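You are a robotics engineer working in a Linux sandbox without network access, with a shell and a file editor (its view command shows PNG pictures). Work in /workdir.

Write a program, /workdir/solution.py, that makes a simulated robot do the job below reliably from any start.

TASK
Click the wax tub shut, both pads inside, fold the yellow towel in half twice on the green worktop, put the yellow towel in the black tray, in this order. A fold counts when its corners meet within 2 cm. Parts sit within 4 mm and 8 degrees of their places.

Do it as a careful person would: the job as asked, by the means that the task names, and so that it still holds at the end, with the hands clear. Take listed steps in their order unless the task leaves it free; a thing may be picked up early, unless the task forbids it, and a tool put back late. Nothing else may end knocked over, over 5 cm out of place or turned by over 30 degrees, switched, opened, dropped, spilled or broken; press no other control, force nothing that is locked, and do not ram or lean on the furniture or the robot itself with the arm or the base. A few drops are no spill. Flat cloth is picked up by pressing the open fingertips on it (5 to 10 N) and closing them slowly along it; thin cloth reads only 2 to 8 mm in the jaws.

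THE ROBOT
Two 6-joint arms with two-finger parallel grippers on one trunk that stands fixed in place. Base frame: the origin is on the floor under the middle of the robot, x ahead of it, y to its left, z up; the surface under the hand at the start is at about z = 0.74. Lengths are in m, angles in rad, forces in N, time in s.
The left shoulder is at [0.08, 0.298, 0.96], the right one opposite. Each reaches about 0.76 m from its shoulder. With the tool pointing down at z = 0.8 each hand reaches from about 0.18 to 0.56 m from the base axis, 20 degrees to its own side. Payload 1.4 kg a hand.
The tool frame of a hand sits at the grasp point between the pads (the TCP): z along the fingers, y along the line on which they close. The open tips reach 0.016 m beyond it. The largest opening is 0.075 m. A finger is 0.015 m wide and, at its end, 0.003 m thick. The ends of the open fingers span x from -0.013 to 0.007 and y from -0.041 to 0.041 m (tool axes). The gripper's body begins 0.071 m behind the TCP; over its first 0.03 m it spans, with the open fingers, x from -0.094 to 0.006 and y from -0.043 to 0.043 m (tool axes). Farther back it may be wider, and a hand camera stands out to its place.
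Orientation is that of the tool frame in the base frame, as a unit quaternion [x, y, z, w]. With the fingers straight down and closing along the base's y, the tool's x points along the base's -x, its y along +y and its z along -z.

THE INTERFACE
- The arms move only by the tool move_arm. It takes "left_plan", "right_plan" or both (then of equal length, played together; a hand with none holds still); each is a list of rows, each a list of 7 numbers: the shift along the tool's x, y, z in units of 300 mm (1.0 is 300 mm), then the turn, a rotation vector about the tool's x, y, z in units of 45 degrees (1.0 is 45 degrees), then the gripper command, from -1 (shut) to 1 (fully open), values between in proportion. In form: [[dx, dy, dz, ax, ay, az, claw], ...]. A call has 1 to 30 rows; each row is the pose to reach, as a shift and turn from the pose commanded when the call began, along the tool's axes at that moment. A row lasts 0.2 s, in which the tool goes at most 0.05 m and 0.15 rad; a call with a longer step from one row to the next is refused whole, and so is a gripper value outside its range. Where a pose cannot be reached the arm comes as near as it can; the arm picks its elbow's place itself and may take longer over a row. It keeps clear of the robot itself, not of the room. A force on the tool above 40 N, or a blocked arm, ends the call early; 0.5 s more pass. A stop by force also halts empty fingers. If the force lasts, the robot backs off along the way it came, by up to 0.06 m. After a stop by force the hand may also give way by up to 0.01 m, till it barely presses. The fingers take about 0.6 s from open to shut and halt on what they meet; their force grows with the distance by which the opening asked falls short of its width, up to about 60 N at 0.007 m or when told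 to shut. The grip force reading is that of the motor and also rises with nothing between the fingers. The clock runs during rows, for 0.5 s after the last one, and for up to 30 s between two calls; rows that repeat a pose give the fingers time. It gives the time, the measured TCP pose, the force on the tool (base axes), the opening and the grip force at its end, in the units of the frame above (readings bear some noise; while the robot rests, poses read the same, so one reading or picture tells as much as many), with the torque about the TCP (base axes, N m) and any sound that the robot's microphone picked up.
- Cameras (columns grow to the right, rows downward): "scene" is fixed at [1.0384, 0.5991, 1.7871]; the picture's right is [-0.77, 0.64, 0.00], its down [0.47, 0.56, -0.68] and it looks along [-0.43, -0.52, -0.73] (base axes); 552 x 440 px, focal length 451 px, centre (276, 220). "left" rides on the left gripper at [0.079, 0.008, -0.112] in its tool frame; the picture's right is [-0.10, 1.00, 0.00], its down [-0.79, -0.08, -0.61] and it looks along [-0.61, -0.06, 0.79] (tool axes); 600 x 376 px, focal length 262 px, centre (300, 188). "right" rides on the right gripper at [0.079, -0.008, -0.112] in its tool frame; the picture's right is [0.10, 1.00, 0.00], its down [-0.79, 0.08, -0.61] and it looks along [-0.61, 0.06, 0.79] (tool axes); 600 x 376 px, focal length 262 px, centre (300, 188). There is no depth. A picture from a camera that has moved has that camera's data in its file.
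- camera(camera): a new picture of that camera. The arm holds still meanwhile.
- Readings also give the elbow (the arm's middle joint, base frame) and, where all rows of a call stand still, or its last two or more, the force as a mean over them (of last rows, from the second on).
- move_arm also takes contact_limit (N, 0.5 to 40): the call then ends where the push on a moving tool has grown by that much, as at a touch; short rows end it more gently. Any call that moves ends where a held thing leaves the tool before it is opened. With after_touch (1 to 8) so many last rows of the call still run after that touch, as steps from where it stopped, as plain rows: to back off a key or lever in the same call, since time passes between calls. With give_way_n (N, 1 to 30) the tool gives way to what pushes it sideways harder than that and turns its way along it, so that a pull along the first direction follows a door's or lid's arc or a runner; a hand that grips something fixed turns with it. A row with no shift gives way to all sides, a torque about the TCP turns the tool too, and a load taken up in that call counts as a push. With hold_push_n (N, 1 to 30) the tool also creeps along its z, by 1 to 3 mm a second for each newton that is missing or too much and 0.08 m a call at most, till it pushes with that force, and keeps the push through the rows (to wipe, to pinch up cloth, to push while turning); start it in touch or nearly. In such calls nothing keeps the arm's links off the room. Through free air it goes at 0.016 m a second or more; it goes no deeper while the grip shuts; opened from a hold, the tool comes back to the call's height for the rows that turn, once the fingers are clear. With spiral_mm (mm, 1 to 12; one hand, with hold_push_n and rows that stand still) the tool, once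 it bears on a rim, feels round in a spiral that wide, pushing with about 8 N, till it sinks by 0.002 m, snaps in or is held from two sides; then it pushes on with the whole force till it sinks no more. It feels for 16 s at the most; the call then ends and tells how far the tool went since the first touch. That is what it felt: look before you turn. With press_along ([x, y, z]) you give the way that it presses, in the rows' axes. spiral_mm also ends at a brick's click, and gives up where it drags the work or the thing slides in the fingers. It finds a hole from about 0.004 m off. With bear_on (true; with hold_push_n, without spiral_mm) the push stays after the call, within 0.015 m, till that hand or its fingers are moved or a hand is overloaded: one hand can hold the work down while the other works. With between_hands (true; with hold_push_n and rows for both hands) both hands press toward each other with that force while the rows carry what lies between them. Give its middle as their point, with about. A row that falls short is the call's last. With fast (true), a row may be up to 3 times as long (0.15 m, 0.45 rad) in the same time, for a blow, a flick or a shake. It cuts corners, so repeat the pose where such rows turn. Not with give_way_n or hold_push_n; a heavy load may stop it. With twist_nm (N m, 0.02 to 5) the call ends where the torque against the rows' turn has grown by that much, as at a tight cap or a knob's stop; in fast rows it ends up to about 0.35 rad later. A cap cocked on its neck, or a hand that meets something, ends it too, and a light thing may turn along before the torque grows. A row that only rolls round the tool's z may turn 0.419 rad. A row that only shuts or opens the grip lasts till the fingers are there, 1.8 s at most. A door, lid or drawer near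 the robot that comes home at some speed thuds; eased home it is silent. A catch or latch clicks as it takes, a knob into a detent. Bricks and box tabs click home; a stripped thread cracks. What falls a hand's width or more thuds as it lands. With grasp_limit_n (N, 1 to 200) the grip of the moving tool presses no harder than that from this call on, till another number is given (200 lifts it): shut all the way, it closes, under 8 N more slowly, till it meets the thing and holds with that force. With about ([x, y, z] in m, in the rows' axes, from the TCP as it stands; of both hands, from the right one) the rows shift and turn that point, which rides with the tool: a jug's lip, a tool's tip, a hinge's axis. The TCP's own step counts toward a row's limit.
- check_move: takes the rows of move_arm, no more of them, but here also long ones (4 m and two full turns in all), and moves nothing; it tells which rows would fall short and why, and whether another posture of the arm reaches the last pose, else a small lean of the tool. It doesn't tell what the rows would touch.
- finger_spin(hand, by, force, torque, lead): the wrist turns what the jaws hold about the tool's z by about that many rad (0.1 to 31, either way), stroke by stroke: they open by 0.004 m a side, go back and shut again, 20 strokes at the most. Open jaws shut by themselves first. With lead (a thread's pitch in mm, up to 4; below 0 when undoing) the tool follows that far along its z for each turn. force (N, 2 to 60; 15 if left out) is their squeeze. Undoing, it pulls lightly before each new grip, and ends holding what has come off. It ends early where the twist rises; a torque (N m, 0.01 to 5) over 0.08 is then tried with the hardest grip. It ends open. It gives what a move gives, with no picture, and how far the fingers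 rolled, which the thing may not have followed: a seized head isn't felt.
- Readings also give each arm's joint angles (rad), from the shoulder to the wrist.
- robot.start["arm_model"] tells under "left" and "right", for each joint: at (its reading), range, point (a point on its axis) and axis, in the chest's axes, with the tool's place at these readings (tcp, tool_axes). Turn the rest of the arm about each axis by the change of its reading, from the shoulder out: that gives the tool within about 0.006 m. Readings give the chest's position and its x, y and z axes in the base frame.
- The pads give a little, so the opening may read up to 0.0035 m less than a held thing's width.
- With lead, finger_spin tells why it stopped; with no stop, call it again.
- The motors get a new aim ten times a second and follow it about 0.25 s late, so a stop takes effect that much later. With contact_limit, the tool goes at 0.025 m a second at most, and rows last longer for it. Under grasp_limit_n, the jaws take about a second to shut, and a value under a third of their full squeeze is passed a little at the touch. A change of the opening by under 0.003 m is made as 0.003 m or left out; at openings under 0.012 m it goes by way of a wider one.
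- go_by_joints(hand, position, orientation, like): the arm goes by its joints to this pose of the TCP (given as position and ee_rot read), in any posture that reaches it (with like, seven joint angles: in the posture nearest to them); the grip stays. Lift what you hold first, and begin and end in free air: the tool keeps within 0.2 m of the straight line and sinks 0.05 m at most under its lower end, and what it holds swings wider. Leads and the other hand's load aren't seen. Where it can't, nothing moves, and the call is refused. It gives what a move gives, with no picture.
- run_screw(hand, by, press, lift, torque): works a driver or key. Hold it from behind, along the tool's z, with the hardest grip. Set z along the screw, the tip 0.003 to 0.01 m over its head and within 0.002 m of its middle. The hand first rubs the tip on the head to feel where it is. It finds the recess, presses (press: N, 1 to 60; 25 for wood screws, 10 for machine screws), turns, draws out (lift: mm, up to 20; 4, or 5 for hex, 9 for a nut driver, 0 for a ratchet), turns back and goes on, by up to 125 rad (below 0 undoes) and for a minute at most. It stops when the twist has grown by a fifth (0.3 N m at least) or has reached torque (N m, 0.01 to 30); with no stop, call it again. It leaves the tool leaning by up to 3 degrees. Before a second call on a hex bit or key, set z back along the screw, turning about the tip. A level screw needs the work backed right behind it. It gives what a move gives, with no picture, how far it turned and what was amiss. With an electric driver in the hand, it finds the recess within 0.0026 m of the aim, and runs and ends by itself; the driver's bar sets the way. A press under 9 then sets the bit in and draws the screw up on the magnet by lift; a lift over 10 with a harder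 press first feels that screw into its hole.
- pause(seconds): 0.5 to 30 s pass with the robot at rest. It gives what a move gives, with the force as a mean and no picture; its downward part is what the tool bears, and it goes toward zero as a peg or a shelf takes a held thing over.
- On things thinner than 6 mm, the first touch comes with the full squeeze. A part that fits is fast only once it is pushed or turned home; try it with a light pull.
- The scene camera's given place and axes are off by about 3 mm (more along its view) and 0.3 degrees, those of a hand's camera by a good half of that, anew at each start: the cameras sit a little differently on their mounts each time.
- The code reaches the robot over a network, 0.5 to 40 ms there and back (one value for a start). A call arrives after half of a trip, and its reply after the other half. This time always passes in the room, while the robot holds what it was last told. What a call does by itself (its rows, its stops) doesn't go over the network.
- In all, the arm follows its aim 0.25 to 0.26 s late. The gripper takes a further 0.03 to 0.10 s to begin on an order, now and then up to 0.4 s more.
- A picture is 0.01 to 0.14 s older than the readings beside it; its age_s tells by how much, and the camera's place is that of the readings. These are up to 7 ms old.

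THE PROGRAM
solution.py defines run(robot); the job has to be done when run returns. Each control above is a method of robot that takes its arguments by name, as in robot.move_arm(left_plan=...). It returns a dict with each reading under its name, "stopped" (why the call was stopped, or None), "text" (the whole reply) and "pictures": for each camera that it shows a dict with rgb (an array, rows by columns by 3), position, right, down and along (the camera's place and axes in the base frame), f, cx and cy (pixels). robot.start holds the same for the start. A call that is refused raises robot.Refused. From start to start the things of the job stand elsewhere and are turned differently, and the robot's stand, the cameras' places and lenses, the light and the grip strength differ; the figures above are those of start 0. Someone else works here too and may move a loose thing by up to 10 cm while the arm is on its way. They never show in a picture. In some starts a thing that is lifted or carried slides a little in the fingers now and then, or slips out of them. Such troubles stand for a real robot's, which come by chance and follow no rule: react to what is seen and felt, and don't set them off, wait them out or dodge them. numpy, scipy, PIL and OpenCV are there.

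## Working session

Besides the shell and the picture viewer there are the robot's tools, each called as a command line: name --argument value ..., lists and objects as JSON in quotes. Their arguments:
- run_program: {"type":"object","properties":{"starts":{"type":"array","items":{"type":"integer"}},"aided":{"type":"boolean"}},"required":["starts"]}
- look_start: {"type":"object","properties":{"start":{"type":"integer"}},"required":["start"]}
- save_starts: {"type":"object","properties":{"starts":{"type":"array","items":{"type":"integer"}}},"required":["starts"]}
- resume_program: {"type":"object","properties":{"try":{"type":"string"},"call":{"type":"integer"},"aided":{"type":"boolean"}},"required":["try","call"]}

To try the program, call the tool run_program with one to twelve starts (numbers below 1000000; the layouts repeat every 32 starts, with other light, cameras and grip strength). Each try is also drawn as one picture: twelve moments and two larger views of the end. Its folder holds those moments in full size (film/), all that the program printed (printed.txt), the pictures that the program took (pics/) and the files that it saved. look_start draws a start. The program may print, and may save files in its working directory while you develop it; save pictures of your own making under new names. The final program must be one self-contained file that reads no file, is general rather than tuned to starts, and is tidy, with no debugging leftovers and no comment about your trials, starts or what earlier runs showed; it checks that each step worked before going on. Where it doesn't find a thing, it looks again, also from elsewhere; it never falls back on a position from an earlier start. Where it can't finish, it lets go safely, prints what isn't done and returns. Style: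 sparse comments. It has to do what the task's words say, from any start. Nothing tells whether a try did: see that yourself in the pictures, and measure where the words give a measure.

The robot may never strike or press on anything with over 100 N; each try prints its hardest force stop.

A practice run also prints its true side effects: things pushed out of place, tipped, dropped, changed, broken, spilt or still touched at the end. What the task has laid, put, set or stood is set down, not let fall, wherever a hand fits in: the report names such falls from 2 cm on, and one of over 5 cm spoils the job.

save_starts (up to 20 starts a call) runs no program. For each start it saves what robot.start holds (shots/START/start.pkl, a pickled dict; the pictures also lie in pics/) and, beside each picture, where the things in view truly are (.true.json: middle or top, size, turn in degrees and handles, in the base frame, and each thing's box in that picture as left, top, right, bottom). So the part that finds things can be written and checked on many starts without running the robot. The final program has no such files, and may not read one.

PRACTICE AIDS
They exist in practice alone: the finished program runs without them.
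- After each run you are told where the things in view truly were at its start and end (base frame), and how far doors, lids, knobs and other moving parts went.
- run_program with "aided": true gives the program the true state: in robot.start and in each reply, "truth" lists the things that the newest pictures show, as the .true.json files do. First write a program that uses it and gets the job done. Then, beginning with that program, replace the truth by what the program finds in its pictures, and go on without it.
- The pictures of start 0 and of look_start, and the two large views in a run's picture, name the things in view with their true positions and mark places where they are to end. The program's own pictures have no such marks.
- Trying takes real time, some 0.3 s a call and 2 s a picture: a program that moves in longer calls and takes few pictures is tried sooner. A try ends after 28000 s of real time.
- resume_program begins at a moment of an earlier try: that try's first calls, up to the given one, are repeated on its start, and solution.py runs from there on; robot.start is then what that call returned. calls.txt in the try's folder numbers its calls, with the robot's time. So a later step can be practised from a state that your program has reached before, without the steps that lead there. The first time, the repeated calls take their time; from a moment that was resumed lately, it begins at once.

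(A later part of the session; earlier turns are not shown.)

```bash
cd /workdir && cat src/a_core.py && cat src/d_towel.py
```

```text
"""Put two wax pads in their tub, click its lid shut, fold the towel twice and lay it in the tray."""
import cv2
import numpy as np
from scipy.optimize import least_squares
from scipy.spatial.transform import Rotation

TABLE = 0.74
CLOTH = TABLE + 0.004
UP = np.array([0.0, 0.0, 1.0])
OPEN = 0.075
TIP = np.array([0.002, 0.0, 0.016])
JOINTS = [0, 1, 3, 4, 5, 6]
# Per joint: the lag that friction causes, the play in the gears (rad) and the stiffness (N m / rad).
LAG = np.array([0.006, 0.022, 0.015, 0.011, 0.007, 0.009])
PLAY = np.array([0.0033, 0.0017, 0.0004, 0.0008, 0.0016, 0.0019])
STIFF = np.array([80.0, 80.0, 80.0, 40.0, 10.0, 10.0])
CARRY = TABLE + 0.105
RIM = 0.064
GRIP_HEIGHT = {"pad": 0.007, "lid": 0.0045}
SQUEEZE = {"pad": 25, "lid": 45}
# Round things as cylinders: radius, bottom, top.
SHAPES = {
    "pad": [(0.0225, 0.001, 0.016)],
    "lid": [(0.030, 0.0, 0.015)],
    "tub": [(0.027, 0.0, 0.064), (0.029, 0.049, 0.051)],
    "mouth": [(0.0247, RIM, RIM)],
}
KINDS = ("pad", "lid", "tub")


class Trouble(Exception):
    """The job can't be finished."""


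    """A step failed and is worth another try."""


def rot(v):
    return Rotation.from_rotvec(v).as_matrix()


def rotvec(R):
    return Rotation.from_matrix(R).as_rotvec()


def norm(v):
    return float(np.linalg.norm(v))


def unit(v):
    return np.asarray(v, float) / max(norm(v), 1e-9)


def at(p, z):
    return np.array([p[0], p[1], z], float)


def heading(v):
    return float(np.arctan2(v[1], v[0]))


def way(angle):
    return np.array([np.cos(angle), np.sin(angle), 0.0])


def facing(yaw, tilt=0.0, toward=None):
    """Fingers down, the camera looking along yaw; the fingers lean by tilt toward a heading."""
    lean = np.cross(way(yaw if toward is None else toward), UP)
    return rot(lean * tilt) @ rot(UP * yaw) @ np.diag([-1.0, 1.0, -1.0])


class Arm:
    """Kinematics of one arm; offsets and shift take the motors' readings to the hand's true pose."""

    def __init__(self, name, start):
        model = start["arm_model"][name]
        chest = np.array(start["chest position"])
        self.name = name
        self.side = 1 if name == "left" else -1
        self.zero = np.array(model["at"])[JOINTS]
        self.low, self.high = np.array(model["range"])[JOINTS].T
        self.low[2] = 0.38
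        self.points = np.array(model["point"])[JOINTS] + chest
        self.axes = np.array([unit(model["axis"][j]) for j in JOINTS])
        self.tcp = np.array(model["tcp"]) + chest
        self.frame = Rotation.from_matrix(np.array(model["tool_axes"]).T).as_matrix()
        self.base = at(self.points[0], 0)
        self.offsets, self.shift = np.zeros(6), np.zeros(3)
        self.opening = OPEN
        self.q = self.zero
        self.update(start)
        self.sent = self.motor

    def update(self, reply):
        q = np.array(reply[self.name + "_joint angles"])[JOINTS]
        p, _, J = self.chain(q)
        self.motor = q + np.linalg.pinv(J[:3]) @ (reply[self.name + "_position"] - p)
        self.q = np.clip(self.q, self.motor - PLAY, self.motor + PLAY)
        self.width = reply[self.name + "_grip_width"]
        self.force = np.array(reply.get(self.name + "_mean force", reply[self.name + "_contact_force"]))

    @property
    def p(self):
        return self.fk(self.q)[0]

    @property
    def R(self):
        return self.fk(self.q)[1]

    def chain(self, q):
        """The TCP's pose as the robot reckons it, and its Jacobian."""
        R, t = np.eye(3), np.zeros(3)
        points, axes = np.zeros((6, 3)), np.zeros((6, 3))
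        for i, turn in enumerate(rot(self.axes * (q - self.zero)[:, None])):
            points[i], axes[i] = R @ self.points[i] + t, R @ self.axes[i]
            t = t + R @ (self.points[i] - turn @ self.points[i])
            R = R @ turn
        p = R @ self.tcp + t
        return p, R @ self.frame, np.vstack([np.cross(axes, p - points).T, axes.T])

    def fk(self, q):
        """The true pose of the point between the fingertips, and its Jacobian."""
        p, R, J = self.chain(q + self.offsets)
        J[:3] += np.cross(J[3:].T, R @ TIP).T
        return p + R @ TIP + self.shift, R, J

    def ik(self, p, R, q):
        weight = np.array([1, 1, 1, 0.3, 0.3, 0.3])
        for _ in range(40):
            now_p, now_R, J = self.fk(q)
            error = np.r_[p - now_p, rotvec(R @ now_R.T)] * weight
            if norm(error) < 2e-5:
                break
            J = J * weight[:, None]
            step = J.T @ np.linalg.solve(J @ J.T + 2e-5 * np.eye(6), error)
            q = np.clip(q + step * min(1, 0.3 / max(np.abs(step).max(), 1e-9)), self.low, self.high)
        return q, norm(error)

    def bend(self, p, R, margin=0.08):
        """The elbow's angle at a pose; 0 if the pose is out of reach."""
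        q, error = self.ik(p, R, np.array([-self.bearing(p), 0.7, 1.4, 0.8, 1.57, 0.0]))
        return q[2] * (error < 3e-4 and np.all(q > self.low + margin) and np.all(q < self.high - margin))

    def leaning(self, p, R, toward):
        """Leans an orientation toward a heading till the arm gets to p without stretching."""
        for tilt in np.radians(np.arange(0, 37, 4)):
            leant = rot(np.cross(way(toward), UP) * tilt) @ R
            if self.bend(p, leant) > 0.8:
                break
        return leant

    def lag(self, q):
        """How far each joint trails its command; the shoulder's friction grows with its load."""
        lag = LAG + PLAY
        lag[1] += 0.045 * (norm(self.chain(q)[0][:2] - self.base[:2]) - 0.4)
        return lag

    def bearing(self, p):
        return heading(np.asarray(p)[:2] - self.base[:2])


class Rig:
    """Moves the soft arms; commands lead each joint by its friction lag."""

    def __init__(self, robot):
        self.robot = robot
        self.left, self.right = Arm("left", robot.start), Arm("right", robot.start)
        self.arms = (self.left, self.right)
        self.scene_fix = np.zeros(6)
        self.reply = robot.start
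        self.heard = ""

    def take(self, reply):
        self.reply = reply
        self.heard += reply["text"].lower()
        for arm in self.arms:
            arm.update(reply)

    def play(self, plans, **options):
        """plans: for each arm, rows of (joint angles, opening). Returns why it stopped early, if it did."""
        rows = {arm: [(arm.sent, arm.opening)] for arm in plans}
        for i in range(len(next(iter(plans.values())))):
            now = {arm: np.clip(plan[i][0], arm.low + 0.01, arm.high - 0.01) for arm, plan in plans.items()}
            ends = [(arm.chain(rows[arm][-1][0]), arm.chain(q)) for arm, q in now.items()]
            parts = 1 + int(max(max(norm(a[0] - b[0]) / 0.045, norm(rotvec(a[1].T @ b[1])) / 0.14) for a, b in ends))
            for arm, q in now.items():
                rows[arm] += [(part, plans[arm][i][1]) for part in np.linspace(rows[arm][-1][0], q, parts + 1)[1:]]
        for first in range(1, len(next(iter(rows.values()))), 30):
            call = {}
            for arm in rows:
                p0, R0, _ = arm.chain(arm.sent)
                call[arm.name + "_plan"] = []
                for q, opening in rows[arm][first:first + 30]:
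                    p, R, _ = arm.chain(q)
                    row = np.r_[R0.T @ (p - p0) / 0.3, rotvec(R0.T @ R) / (np.pi / 4), np.clip(2 * opening / OPEN - 1, -1, 1)]
                    call[arm.name + "_plan"].append(row.tolist())
            self.take(self.robot.move_arm(**call, **options))
            stop = self.reply["stopped"] or ("out of reach" if "out of reach" in self.reply["text"] else None)
            for arm in rows:
                arm.sent, arm.opening = rows[arm][first:first + 30][-1]
            if stop:
                for arm in rows:
                    arm.sent, arm.opening = arm.motor, rows[arm][first][1]
                return stop
        return None

    def move(self, paths, step=0.03, hold=1, opening=None, **options):
        """paths: for each arm, the same number of (fingertip position, orientation) waypoints."""
        poses = {arm: [] for arm in paths}
        last = {arm: (arm.p, arm.R) for arm in paths}
        for i in range(len(next(iter(paths.values())))):
            turns = {arm: rotvec(last[arm][1].T @ paths[arm][i][1]) for arm in paths}
            parts = 1 + int(max(max(norm(paths[a][i][0] - last[a][0]) / step, norm(turns[a]) / min(0.13, 6 * step))
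                                for a in paths))
            for arm in paths:
                p0, R0 = last[arm]
                for t in np.arange(1, parts + 1) / parts:
                    poses[arm].append((p0 + (paths[arm][i][0] - p0) * t, R0 @ rot(turns[arm] * t)))
                last[arm] = paths[arm][i]
        plans = {}
        for arm in paths:
            q, reached, lead, plan = arm.q, arm.q, np.zeros(6), []
            for p, R in poses[arm]:
                q, error = arm.ik(p, R, q)
                if error > 0.02:
                    raise Again("a place is out of reach")
                moved = np.abs(q - reached) > 0.003
                lead = np.where(moved, np.sign(q - reached), lead)
                reached = np.where(moved, q, reached)
                plan.append((q + lead * arm.lag(q), arm.opening if opening is None else opening))
            plans[arm] = plan + plan[-1:] * hold
        return self.play(plans, **options)

    def creep(self, aims):
        """Eases the joints' commands over to these angles."""
        rows = 2 + int(max(np.max(np.abs(aim - arm.motor) - arm.lag(arm.q)) for arm, aim in aims.items()).clip(0) / 0.01)
        plans = {}
        for arm, aim in aims.items():
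            taut = arm.motor + np.clip(aim - arm.motor, -0.7 * arm.lag(arm.q), 0.7 * arm.lag(arm.q))
            plans[arm] = [(q, arm.opening) for q in np.linspace(taut, aim, rows)]
        return self.play(plans)

    def settle(self, goals, across=0.001, height=0.002, tries=6):
        """Creeps up on fingertip positions: the shoulder sets the height, the wrist the rest; the elbow is too jerky."""
        last = {arm: np.zeros(6) for arm in goals}
        for _ in range(tries):
            aims = {}
            for arm, goal in goals.items():
                p, _, J = arm.fk(arm.q)
                error, step = goal - p, np.zeros(6)
                if abs(error[2]) > height:
                    step[[1, 3, 4]] = np.linalg.lstsq(J[:3, [1, 3, 4]], error, rcond=0.02)[0]
                elif norm(error[:2]) > across:
                    step[3:5] = np.linalg.lstsq(J[:2, 3:5], error[:2], rcond=0.02)[0]
                step = np.clip(step, -0.08, 0.08) * (np.abs(step) > 0.002)
                if step.any():
                    fresh = arm.q + step + np.sign(step) * arm.lag(arm.q) * np.where(step * last[arm] < 0, 0.75, 0.9)
                    further = arm.sent + np.sign(step) * np.clip(np.abs(step), 0.0035, 0.012)
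                    aims[arm] = np.where(step == 0, arm.motor, np.where(step * last[arm] > 0, further, fresh))
                last[arm] = step
            if not aims or self.creep(aims):
                break

    def allows(self, arm, poses):
        """Whether the arm gets to these poses, one after another, clear of the robot itself."""
        if not all(arm.bend(p, R) for p, R in poses):
            return False
        if min(p[0] for p, _ in poses) > 0.3:
            return True
        p0, R0, _ = arm.chain(arm.sent)
        q, rows = arm.q, []
        for p, R in poses:
            q = arm.ik(p - [0.008, 0, 0], R, q)[0]
            p, R, _ = arm.chain(q)
            rows.append(np.r_[R0.T @ (p - p0) / 0.3, rotvec(R0.T @ R) / (np.pi / 4), 1].tolist())
        return "fall short" not in self.robot.check_move(**{arm.name + "_plan": rows})["text"]

    def bearing_on(self, arm, force):
        """Joint commands that make the fingertips push with this force where they stand."""
        give = arm.fk(arm.q)[2][:3].T @ force / STIFF
        return arm.motor + give + np.clip(give, -LAG, LAG)

    def grip(self, arms, opening, rows=3, **options):
        return self.play({arm: [(arm.motor, w) for w in np.linspace(arm.opening, opening, rows + 1)[1:]] + [(arm.motor, opening)]
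                          for arm in arms}, **options)

    def park(self, arms, opening=None):
        """Takes the hands up and aside, out of the scene camera's way."""
        paths = {}
        for arm in arms:
            above = at(arm.p, max(arm.p[2], TABLE + 0.12))
            paths[arm] = [(above, arm.leaning(above, arm.R, arm.bearing(above))), (np.array([0.29, arm.side * 0.38, 0.93]), facing(0))]
        self.move(paths, step=0.04, opening=opening)

    def look(self, arm=None):
        picture = self.robot.camera(camera=arm.name if arm else "scene")["pictures"]
        return View(picture[arm.name if arm else "scene"], arm, self.scene_fix)


class Hold:
    """A hand's hold on an edge of the cloth; inward leads from that edge across the cloth."""

    def __init__(self, arm, edge, inward, yaw, bite, tilt=0.0):
        self.arm, self.edge, self.inward, self.yaw = arm, edge, inward, yaw
        self.opening, self.tilt = bite + 0.006, tilt
        self.toward = heading(inward)
        self.target = None
        self.radius = 0.14

    def pose(self, p):
        return p, self.arm.leaning(p, facing(self.yaw, self.tilt, heading(self.inward)), self.toward)

    def over(self, height):
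        """The pose with the outer fingertip so high above the worktop, just outside the edge."""
        jaws = self.inward * np.cos(self.tilt) + UP * np.sin(self.tilt)
        return self.pose(at(self.edge - self.inward * 0.006, TABLE + height) + jaws * self.opening / 2)

    def arc(self, half, degrees):
        """A pose on the arc round the place where the fold is to lie."""
        angle = np.radians(degrees)
        hinge = at(self.target - self.inward * half, TABLE)
        return self.pose(hinge + self.radius * (self.inward * np.cos(angle) + UP * np.sin(angle)))


class Towel:
    """Both hands fold the near edge onto the far one, the left folds the strip, the right lays it in the tray."""

    def __init__(self, rig, size):
        self.rig, self.size = rig, size

    def find(self, layers):
        for _ in range(2):
            self.rig.park(self.rig.arms)
            scene = self.rig.look()
            corners = towel_corners(scene, TABLE + 0.004 * layers)
            if corners is not None:
                debug('find', mm(corners[:, :2]).tolist()); tw(self.rig)
                return scene, corners
        raise Trouble("the towel can't be found")

    def approach(self, holds, locate, heights):
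        """Comes down over the edges; locate(hold, view) tells where a hand's edge really is."""
        rig = self.rig
        for height, slack in zip(heights, (0.03, 0.008)):
            rig.move({h.arm: [h.over(height)] for h in holds}, opening=holds[0].opening, hold=2)
            for hold in holds:
                edge = locate(hold, rig.look(hold.arm))
                debug('approach', hold.arm.name, mm(hold.edge), edge is not None and mm(edge))
                if edge is None or norm(edge[:2] - hold.edge[:2]) > slack:
                    raise Again("the towel isn't where it was seen")
                hold.edge = edge

    def pinch(self, holds, height):
        """Sets one finger on the cloth and the other on the worktop beside it, presses, and shuts them slowly."""
        rig, arms = self.rig, [hold.arm for hold in holds]
        rig.move({h.arm: [h.over(height)] for h in holds}, step=0.012, opening=holds[0].opening)
        rig.settle({h.arm: h.over(height)[0] for h in holds}, across=0.0015, height=0.005)
        rig.move({h.arm: [h.over(-0.002)] for h in holds}, step=0.005)
        for _ in range(4):
            rig.play({arm: [(rig.bearing_on(arm, -7 * UP), arm.opening)] * 2 for arm in arms})
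            shots(rig, 'pressed', arms, False)
            plans = {}
            for hold, arm in zip(holds, arms):
                # A tilted hand has to sink as it shuts, to keep its outer finger down.
                sink = np.linalg.pinv(arm.fk(arm.q)[2]) @ np.r_[-UP * np.sin(hold.tilt) * arm.opening / 2, 0, 0, 0]
                plans[arm] = [(arm.sent + sink * t, arm.opening * (1 - t)) for t in np.linspace(0, 1, 17 if hold.tilt else 9)[1:]]
            if not rig.play(plans, grasp_limit_n=200):
                break
            for arm in arms:
                arm.opening = arm.width
        rig.grip(arms, 0.0, rows=1)
        show(rig, 'shut', arms)

    def carry(self, paths, step=0.02, hold=1):
        """Moves with the cloth in hand."""
        for _ in range(3):
            stop = self.rig.move(paths, step=step, hold=hold)
            if any(arm.width < 0.0012 for arm in paths):
                raise Again("the towel has slipped")
            if not stop:
                return
            paths = {arm: path[-1:] for arm, path in paths.items()}
        raise Again("the hand is held up")

    def lift(self, holds, height):
        self.carry({h.arm: [(at(h.arm.p, TABLE + height), h.arm.R)] for h in holds}, step=0.012)
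        shots(self.rig, 'lift', [h.arm for h in holds], False)

    def overhang(self, hold, layers):
        """How far the held edge would lie beyond the opposite one, reckoned from where the fold is."""
        view = self.rig.look(hold.arm)
        top, radius = TABLE + 0.0045 * layers, 0.01 * layers - 0.003
        far = edge_line(view.towel_border(top), at(hold.target, top), hold.inward)
        hinge = at(hold.target - hold.inward * self.size / 2, TABLE + radius)
        fold = edge_line(view.towel_border(TABLE + radius), hinge, -hold.inward, 0.08, 0.05)
        if not far or not fold:
            debug('overhang', far, fold)
            return 0.0
        # The outline is where the line of sight grazes the fold's rounding.
        sight = view.p - fold[0]
        spine = fold[0] + hold.inward * radius * (np.hypot(sight @ hold.inward, sight[2]) / sight[2] - 1)
        hold.target = far[0]
        over = self.size - 2 * (far[0] - spine) @ hold.inward + 0.002
        debug('overhang', hold.arm.name, mm(over), 'radius', mm(hold.radius), 'far', mm(far[0]), 'fold', mm(spine), 'skew %.1f' % np.degrees(np.cross(far[1], -fold[1])[2]))
        return over

    def lay(self, holds, layers):
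        """Lays the held edge on the opposite one; while the fold is out of place, lifts it and lays it anew."""
        half, angles = self.size / 2, (90, 65, 42, 22, 7 + 2 * layers)
        for left in range(4, -1, -1):
            self.carry({h.arm: [h.arc(half, angle) for angle in angles] for h in holds})
            overs = [self.overhang(hold, layers) for hold in holds]
            show(self.rig, 'laid', [h.arm for h in holds]); tw(self.rig, 'laid')
            if not left or max(map(abs, overs)) < 0.011 - 0.001 * left:
                return
            back = (25, 45, 75, 100, 65) if max(overs) > 0.006 else (25,)
            self.carry({h.arm: [h.arc(half, angle) for angle in back] for h in holds}, step=0.025, hold=0)
            angles = angles[-3:]
            for hold, over in zip(holds, overs):
                hold.radius -= np.clip(0.7 * over, -0.02, 0.02)

    def first_fold(self, attempt):
        rig, inset = self.rig, 0.015
        scene, corners = self.find(1)
        ahead, left = towel_axes(corners)
        holds = [Hold(arm, corner - left * arm.side * inset, ahead, heading(-left * arm.side), 0.029 + 0.004 * attempt)
                 for arm, corner in zip(rig.arms, corners)]

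        def near_corner(hold, view):
            side = left * hold.arm.side
            found = find_corner(view.towel_border(), hold.edge + side * inset, [-ahead, side])
            return found and found[0] - side * inset

        self.approach(holds, near_corner, (0.07, 0.035))
        self.pinch(holds, 0.02)
        self.lift(holds, 0.04)
        # The far edge is drawn within reach, as far as leaves the fold on the worktop.
        far = max(0.49, worktop_edge(scene) + 0.028 + self.size / 2 * (1 + abs(left[0])))
        middle = (holds[0].edge + holds[1].edge) / 2
        middle = middle + ahead * (max(far - 0.25, 0.228 + self.size / 2 * abs(left[0])) - middle[0])
        self.carry({h.arm: [h.pose(at(middle + left * h.arm.side * (self.size / 2 - inset - 0.002), TABLE + 0.17))] for h in holds})
        for hold in holds:
            hold.target = hold.arm.p + ahead * 0.25
        self.carry({h.arm: [h.arc(self.size / 2, 90)] for h in holds})
        for hold in holds:
            side = left * hold.arm.side
            found = find_corner(rig.look(hold.arm).towel_border(), at(hold.target + side * inset, CLOTH), [ahead, side], 0.12, 0.05)
            debug('far', mm(hold.target), found and mm(found[0]))
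            if not found:
                raise Again("a far corner can't be seen")
            hold.target = found[0] - side * inset - left * P.get('sigma', 0.003)
        tw(rig, 'far')
        left = unit(holds[0].target - holds[1].target)
        for hold in holds:
            hold.inward, hold.yaw = np.cross(left, UP), heading(-left * hold.arm.side)
        self.lay(holds, 1)
        rig.grip(rig.arms, 0.035, rows=2); shots(rig, 'open', None, False)
        # The open fingers comb the rolled-up edge flat.
        rig.move({h.arm: [h.pose(at(h.arm.p + h.inward * 0.045, TABLE + 0.027))] for h in holds}, step=0.012)
        rig.move({h.arm: [h.pose(at(h.arm.p - h.inward * 0.04, TABLE + 0.1))] for h in holds}); shots(rig, 'FOLD1', None, False)

    def short_edge(self, arm, corner, inward, ahead, back, bite, tilt, layers):
        """Takes hold of a side edge, so far back from its far corner."""
        hold = Hold(arm, corner - ahead * back, inward, heading(ahead), bite, tilt)

        def locate(hold, view):
            top = TABLE + 0.0055 * layers
            rim = edge_line(view.towel_border(top), at(hold.edge + ahead * back + inward * 0.08, top), ahead)
            edge = edge_line(view.towel_border(TABLE + 0.003 * layers), hold.edge, -inward, 0.05)
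            if edge:
                return edge[0] + ahead * ((rim[0] - edge[0]) @ ahead - back if rim else 0)

        self.approach([hold], locate, (0.09, 0.05))
        self.pinch([hold], 0.015 + 0.004 * layers)
        return hold

    def second_fold(self, attempt):
        rig, arm, back = self.rig, self.rig.left, self.size / 4 - 0.004
        scene, corners = self.find(2)
        ahead, left = towel_axes(corners)
        tray = find_tray(scene)
        hold = self.short_edge(arm, corners[3], -left, ahead, back, 0.038 + 0.004 * attempt, 0.15, 2)
        self.lift([hold], 0.04)
        # The right edge is drawn within reach and clear of the tray.
        target = corners[2] - ahead * back + left * 0.02
        while norm((target + left * 0.05 - arm.base)[:2]) > 0.55 or tray and target[1] < tray[0][1] + 0.21:
            target = target + left * 0.005
        top = at(target + left * 0.255, TABLE + 0.16)
        self.carry({arm: [hold.pose(at(min(hold.edge, top, key=lambda p: p @ left), TABLE + 0.12)), hold.pose(top)]})
        hold.target = target
        self.carry({arm: [hold.arc(self.size / 2, 100)]})
        found = find_corner(rig.look(arm).towel_border(TABLE + 0.008), at(target + ahead * back, TABLE + 0.008), [-left, ahead], 0.12, 0.05)
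        debug('far', mm(target + ahead * back), found); tw(rig, 'far')
        if not found:
            raise Again("the far corner can't be seen")
        ahead = np.cross(UP, found[1][0])
        hold.target, hold.inward, hold.yaw = found[0] - ahead * back, found[1][0], heading(ahead)
        self.lay([hold], 2); rig.look()
        rig.grip([arm], 0.055, rows=2); shots(rig, 'open', [arm], False)
        rig.move({arm: [hold.pose(arm.p + hold.inward * 0.01 + UP * 0.03), hold.pose(at(arm.p - hold.inward * 0.02, TABLE + 0.12))]}, step=0.015)
        shots(rig, 'FOLD2', [arm], False)

    def stow(self, attempt):
        rig, arm, back = self.rig, self.rig.right, self.size / 4 - 0.01
        scene, corners = self.find(4)
        ahead, left = towel_axes(corners)
        tray, turn = find_tray(scene)
        hold = self.short_edge(arm, corners[2], left, ahead, back, 0.05 + 0.004 * attempt, 0.3, 4)
        view = rig.look(arm)
        spine = edge_line(view.towel_border(TABLE + 0.025), at(hold.edge + left * self.size / 2, TABLE + 0.025), left, 0.08, 0.05)
        length = (spine[0] - arm.p) @ left if spine else 0.15
        debug('length', mm(length), spine)
        self.lift([hold], 0.04)
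        hold.toward = 0.0
        self.carry({arm: [hold.pose(at(hold.edge + left * s, TABLE + z)) for s, z in ((0.045, 0.09), (0.09, 0.16), (0.1, length + 0.075))]})
        shots(rig, 'hang', [arm])
        ahead, left = way(turn), way(turn + np.pi / 2)
        hold.yaw, hold.inward = turn, left
        middle = tray + ahead * (self.size / 4 - back)
        self.carry({arm: [hold.pose(middle + left * 0.085 + UP * (length + 0.075))]}, hold=3); shots(rig, 'over', [arm])
        # The stack's foot touches down near the left wall and is drawn along a little, so that no layer buckles.
        path = [middle + left * (0.088 - 0.0001 * (90 - angle) - length * np.cos(np.radians(angle))) + UP * (0.02 + length * np.sin(np.radians(angle)))
                for angle in (90, 75, 60, 45, 30, 15)] + [middle + left * (0.09 - length + 0.015) + UP * 0.03]
        self.carry({arm: [hold.pose(p) for p in path[:4]]}, step=0.015); shots(rig, 'mid', [arm])
        self.carry({arm: [hold.pose(p) for p in path[4:]]}, step=0.015); shots(rig, 'down', [arm])
        rig.grip([arm], 0.05, rows=4); shots(rig, 'open', [arm])
        rig.move({arm: [hold.pose(at(arm.p, TABLE + 0.14))]}, step=0.015); shots(rig, 'STOWED', [arm])
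```

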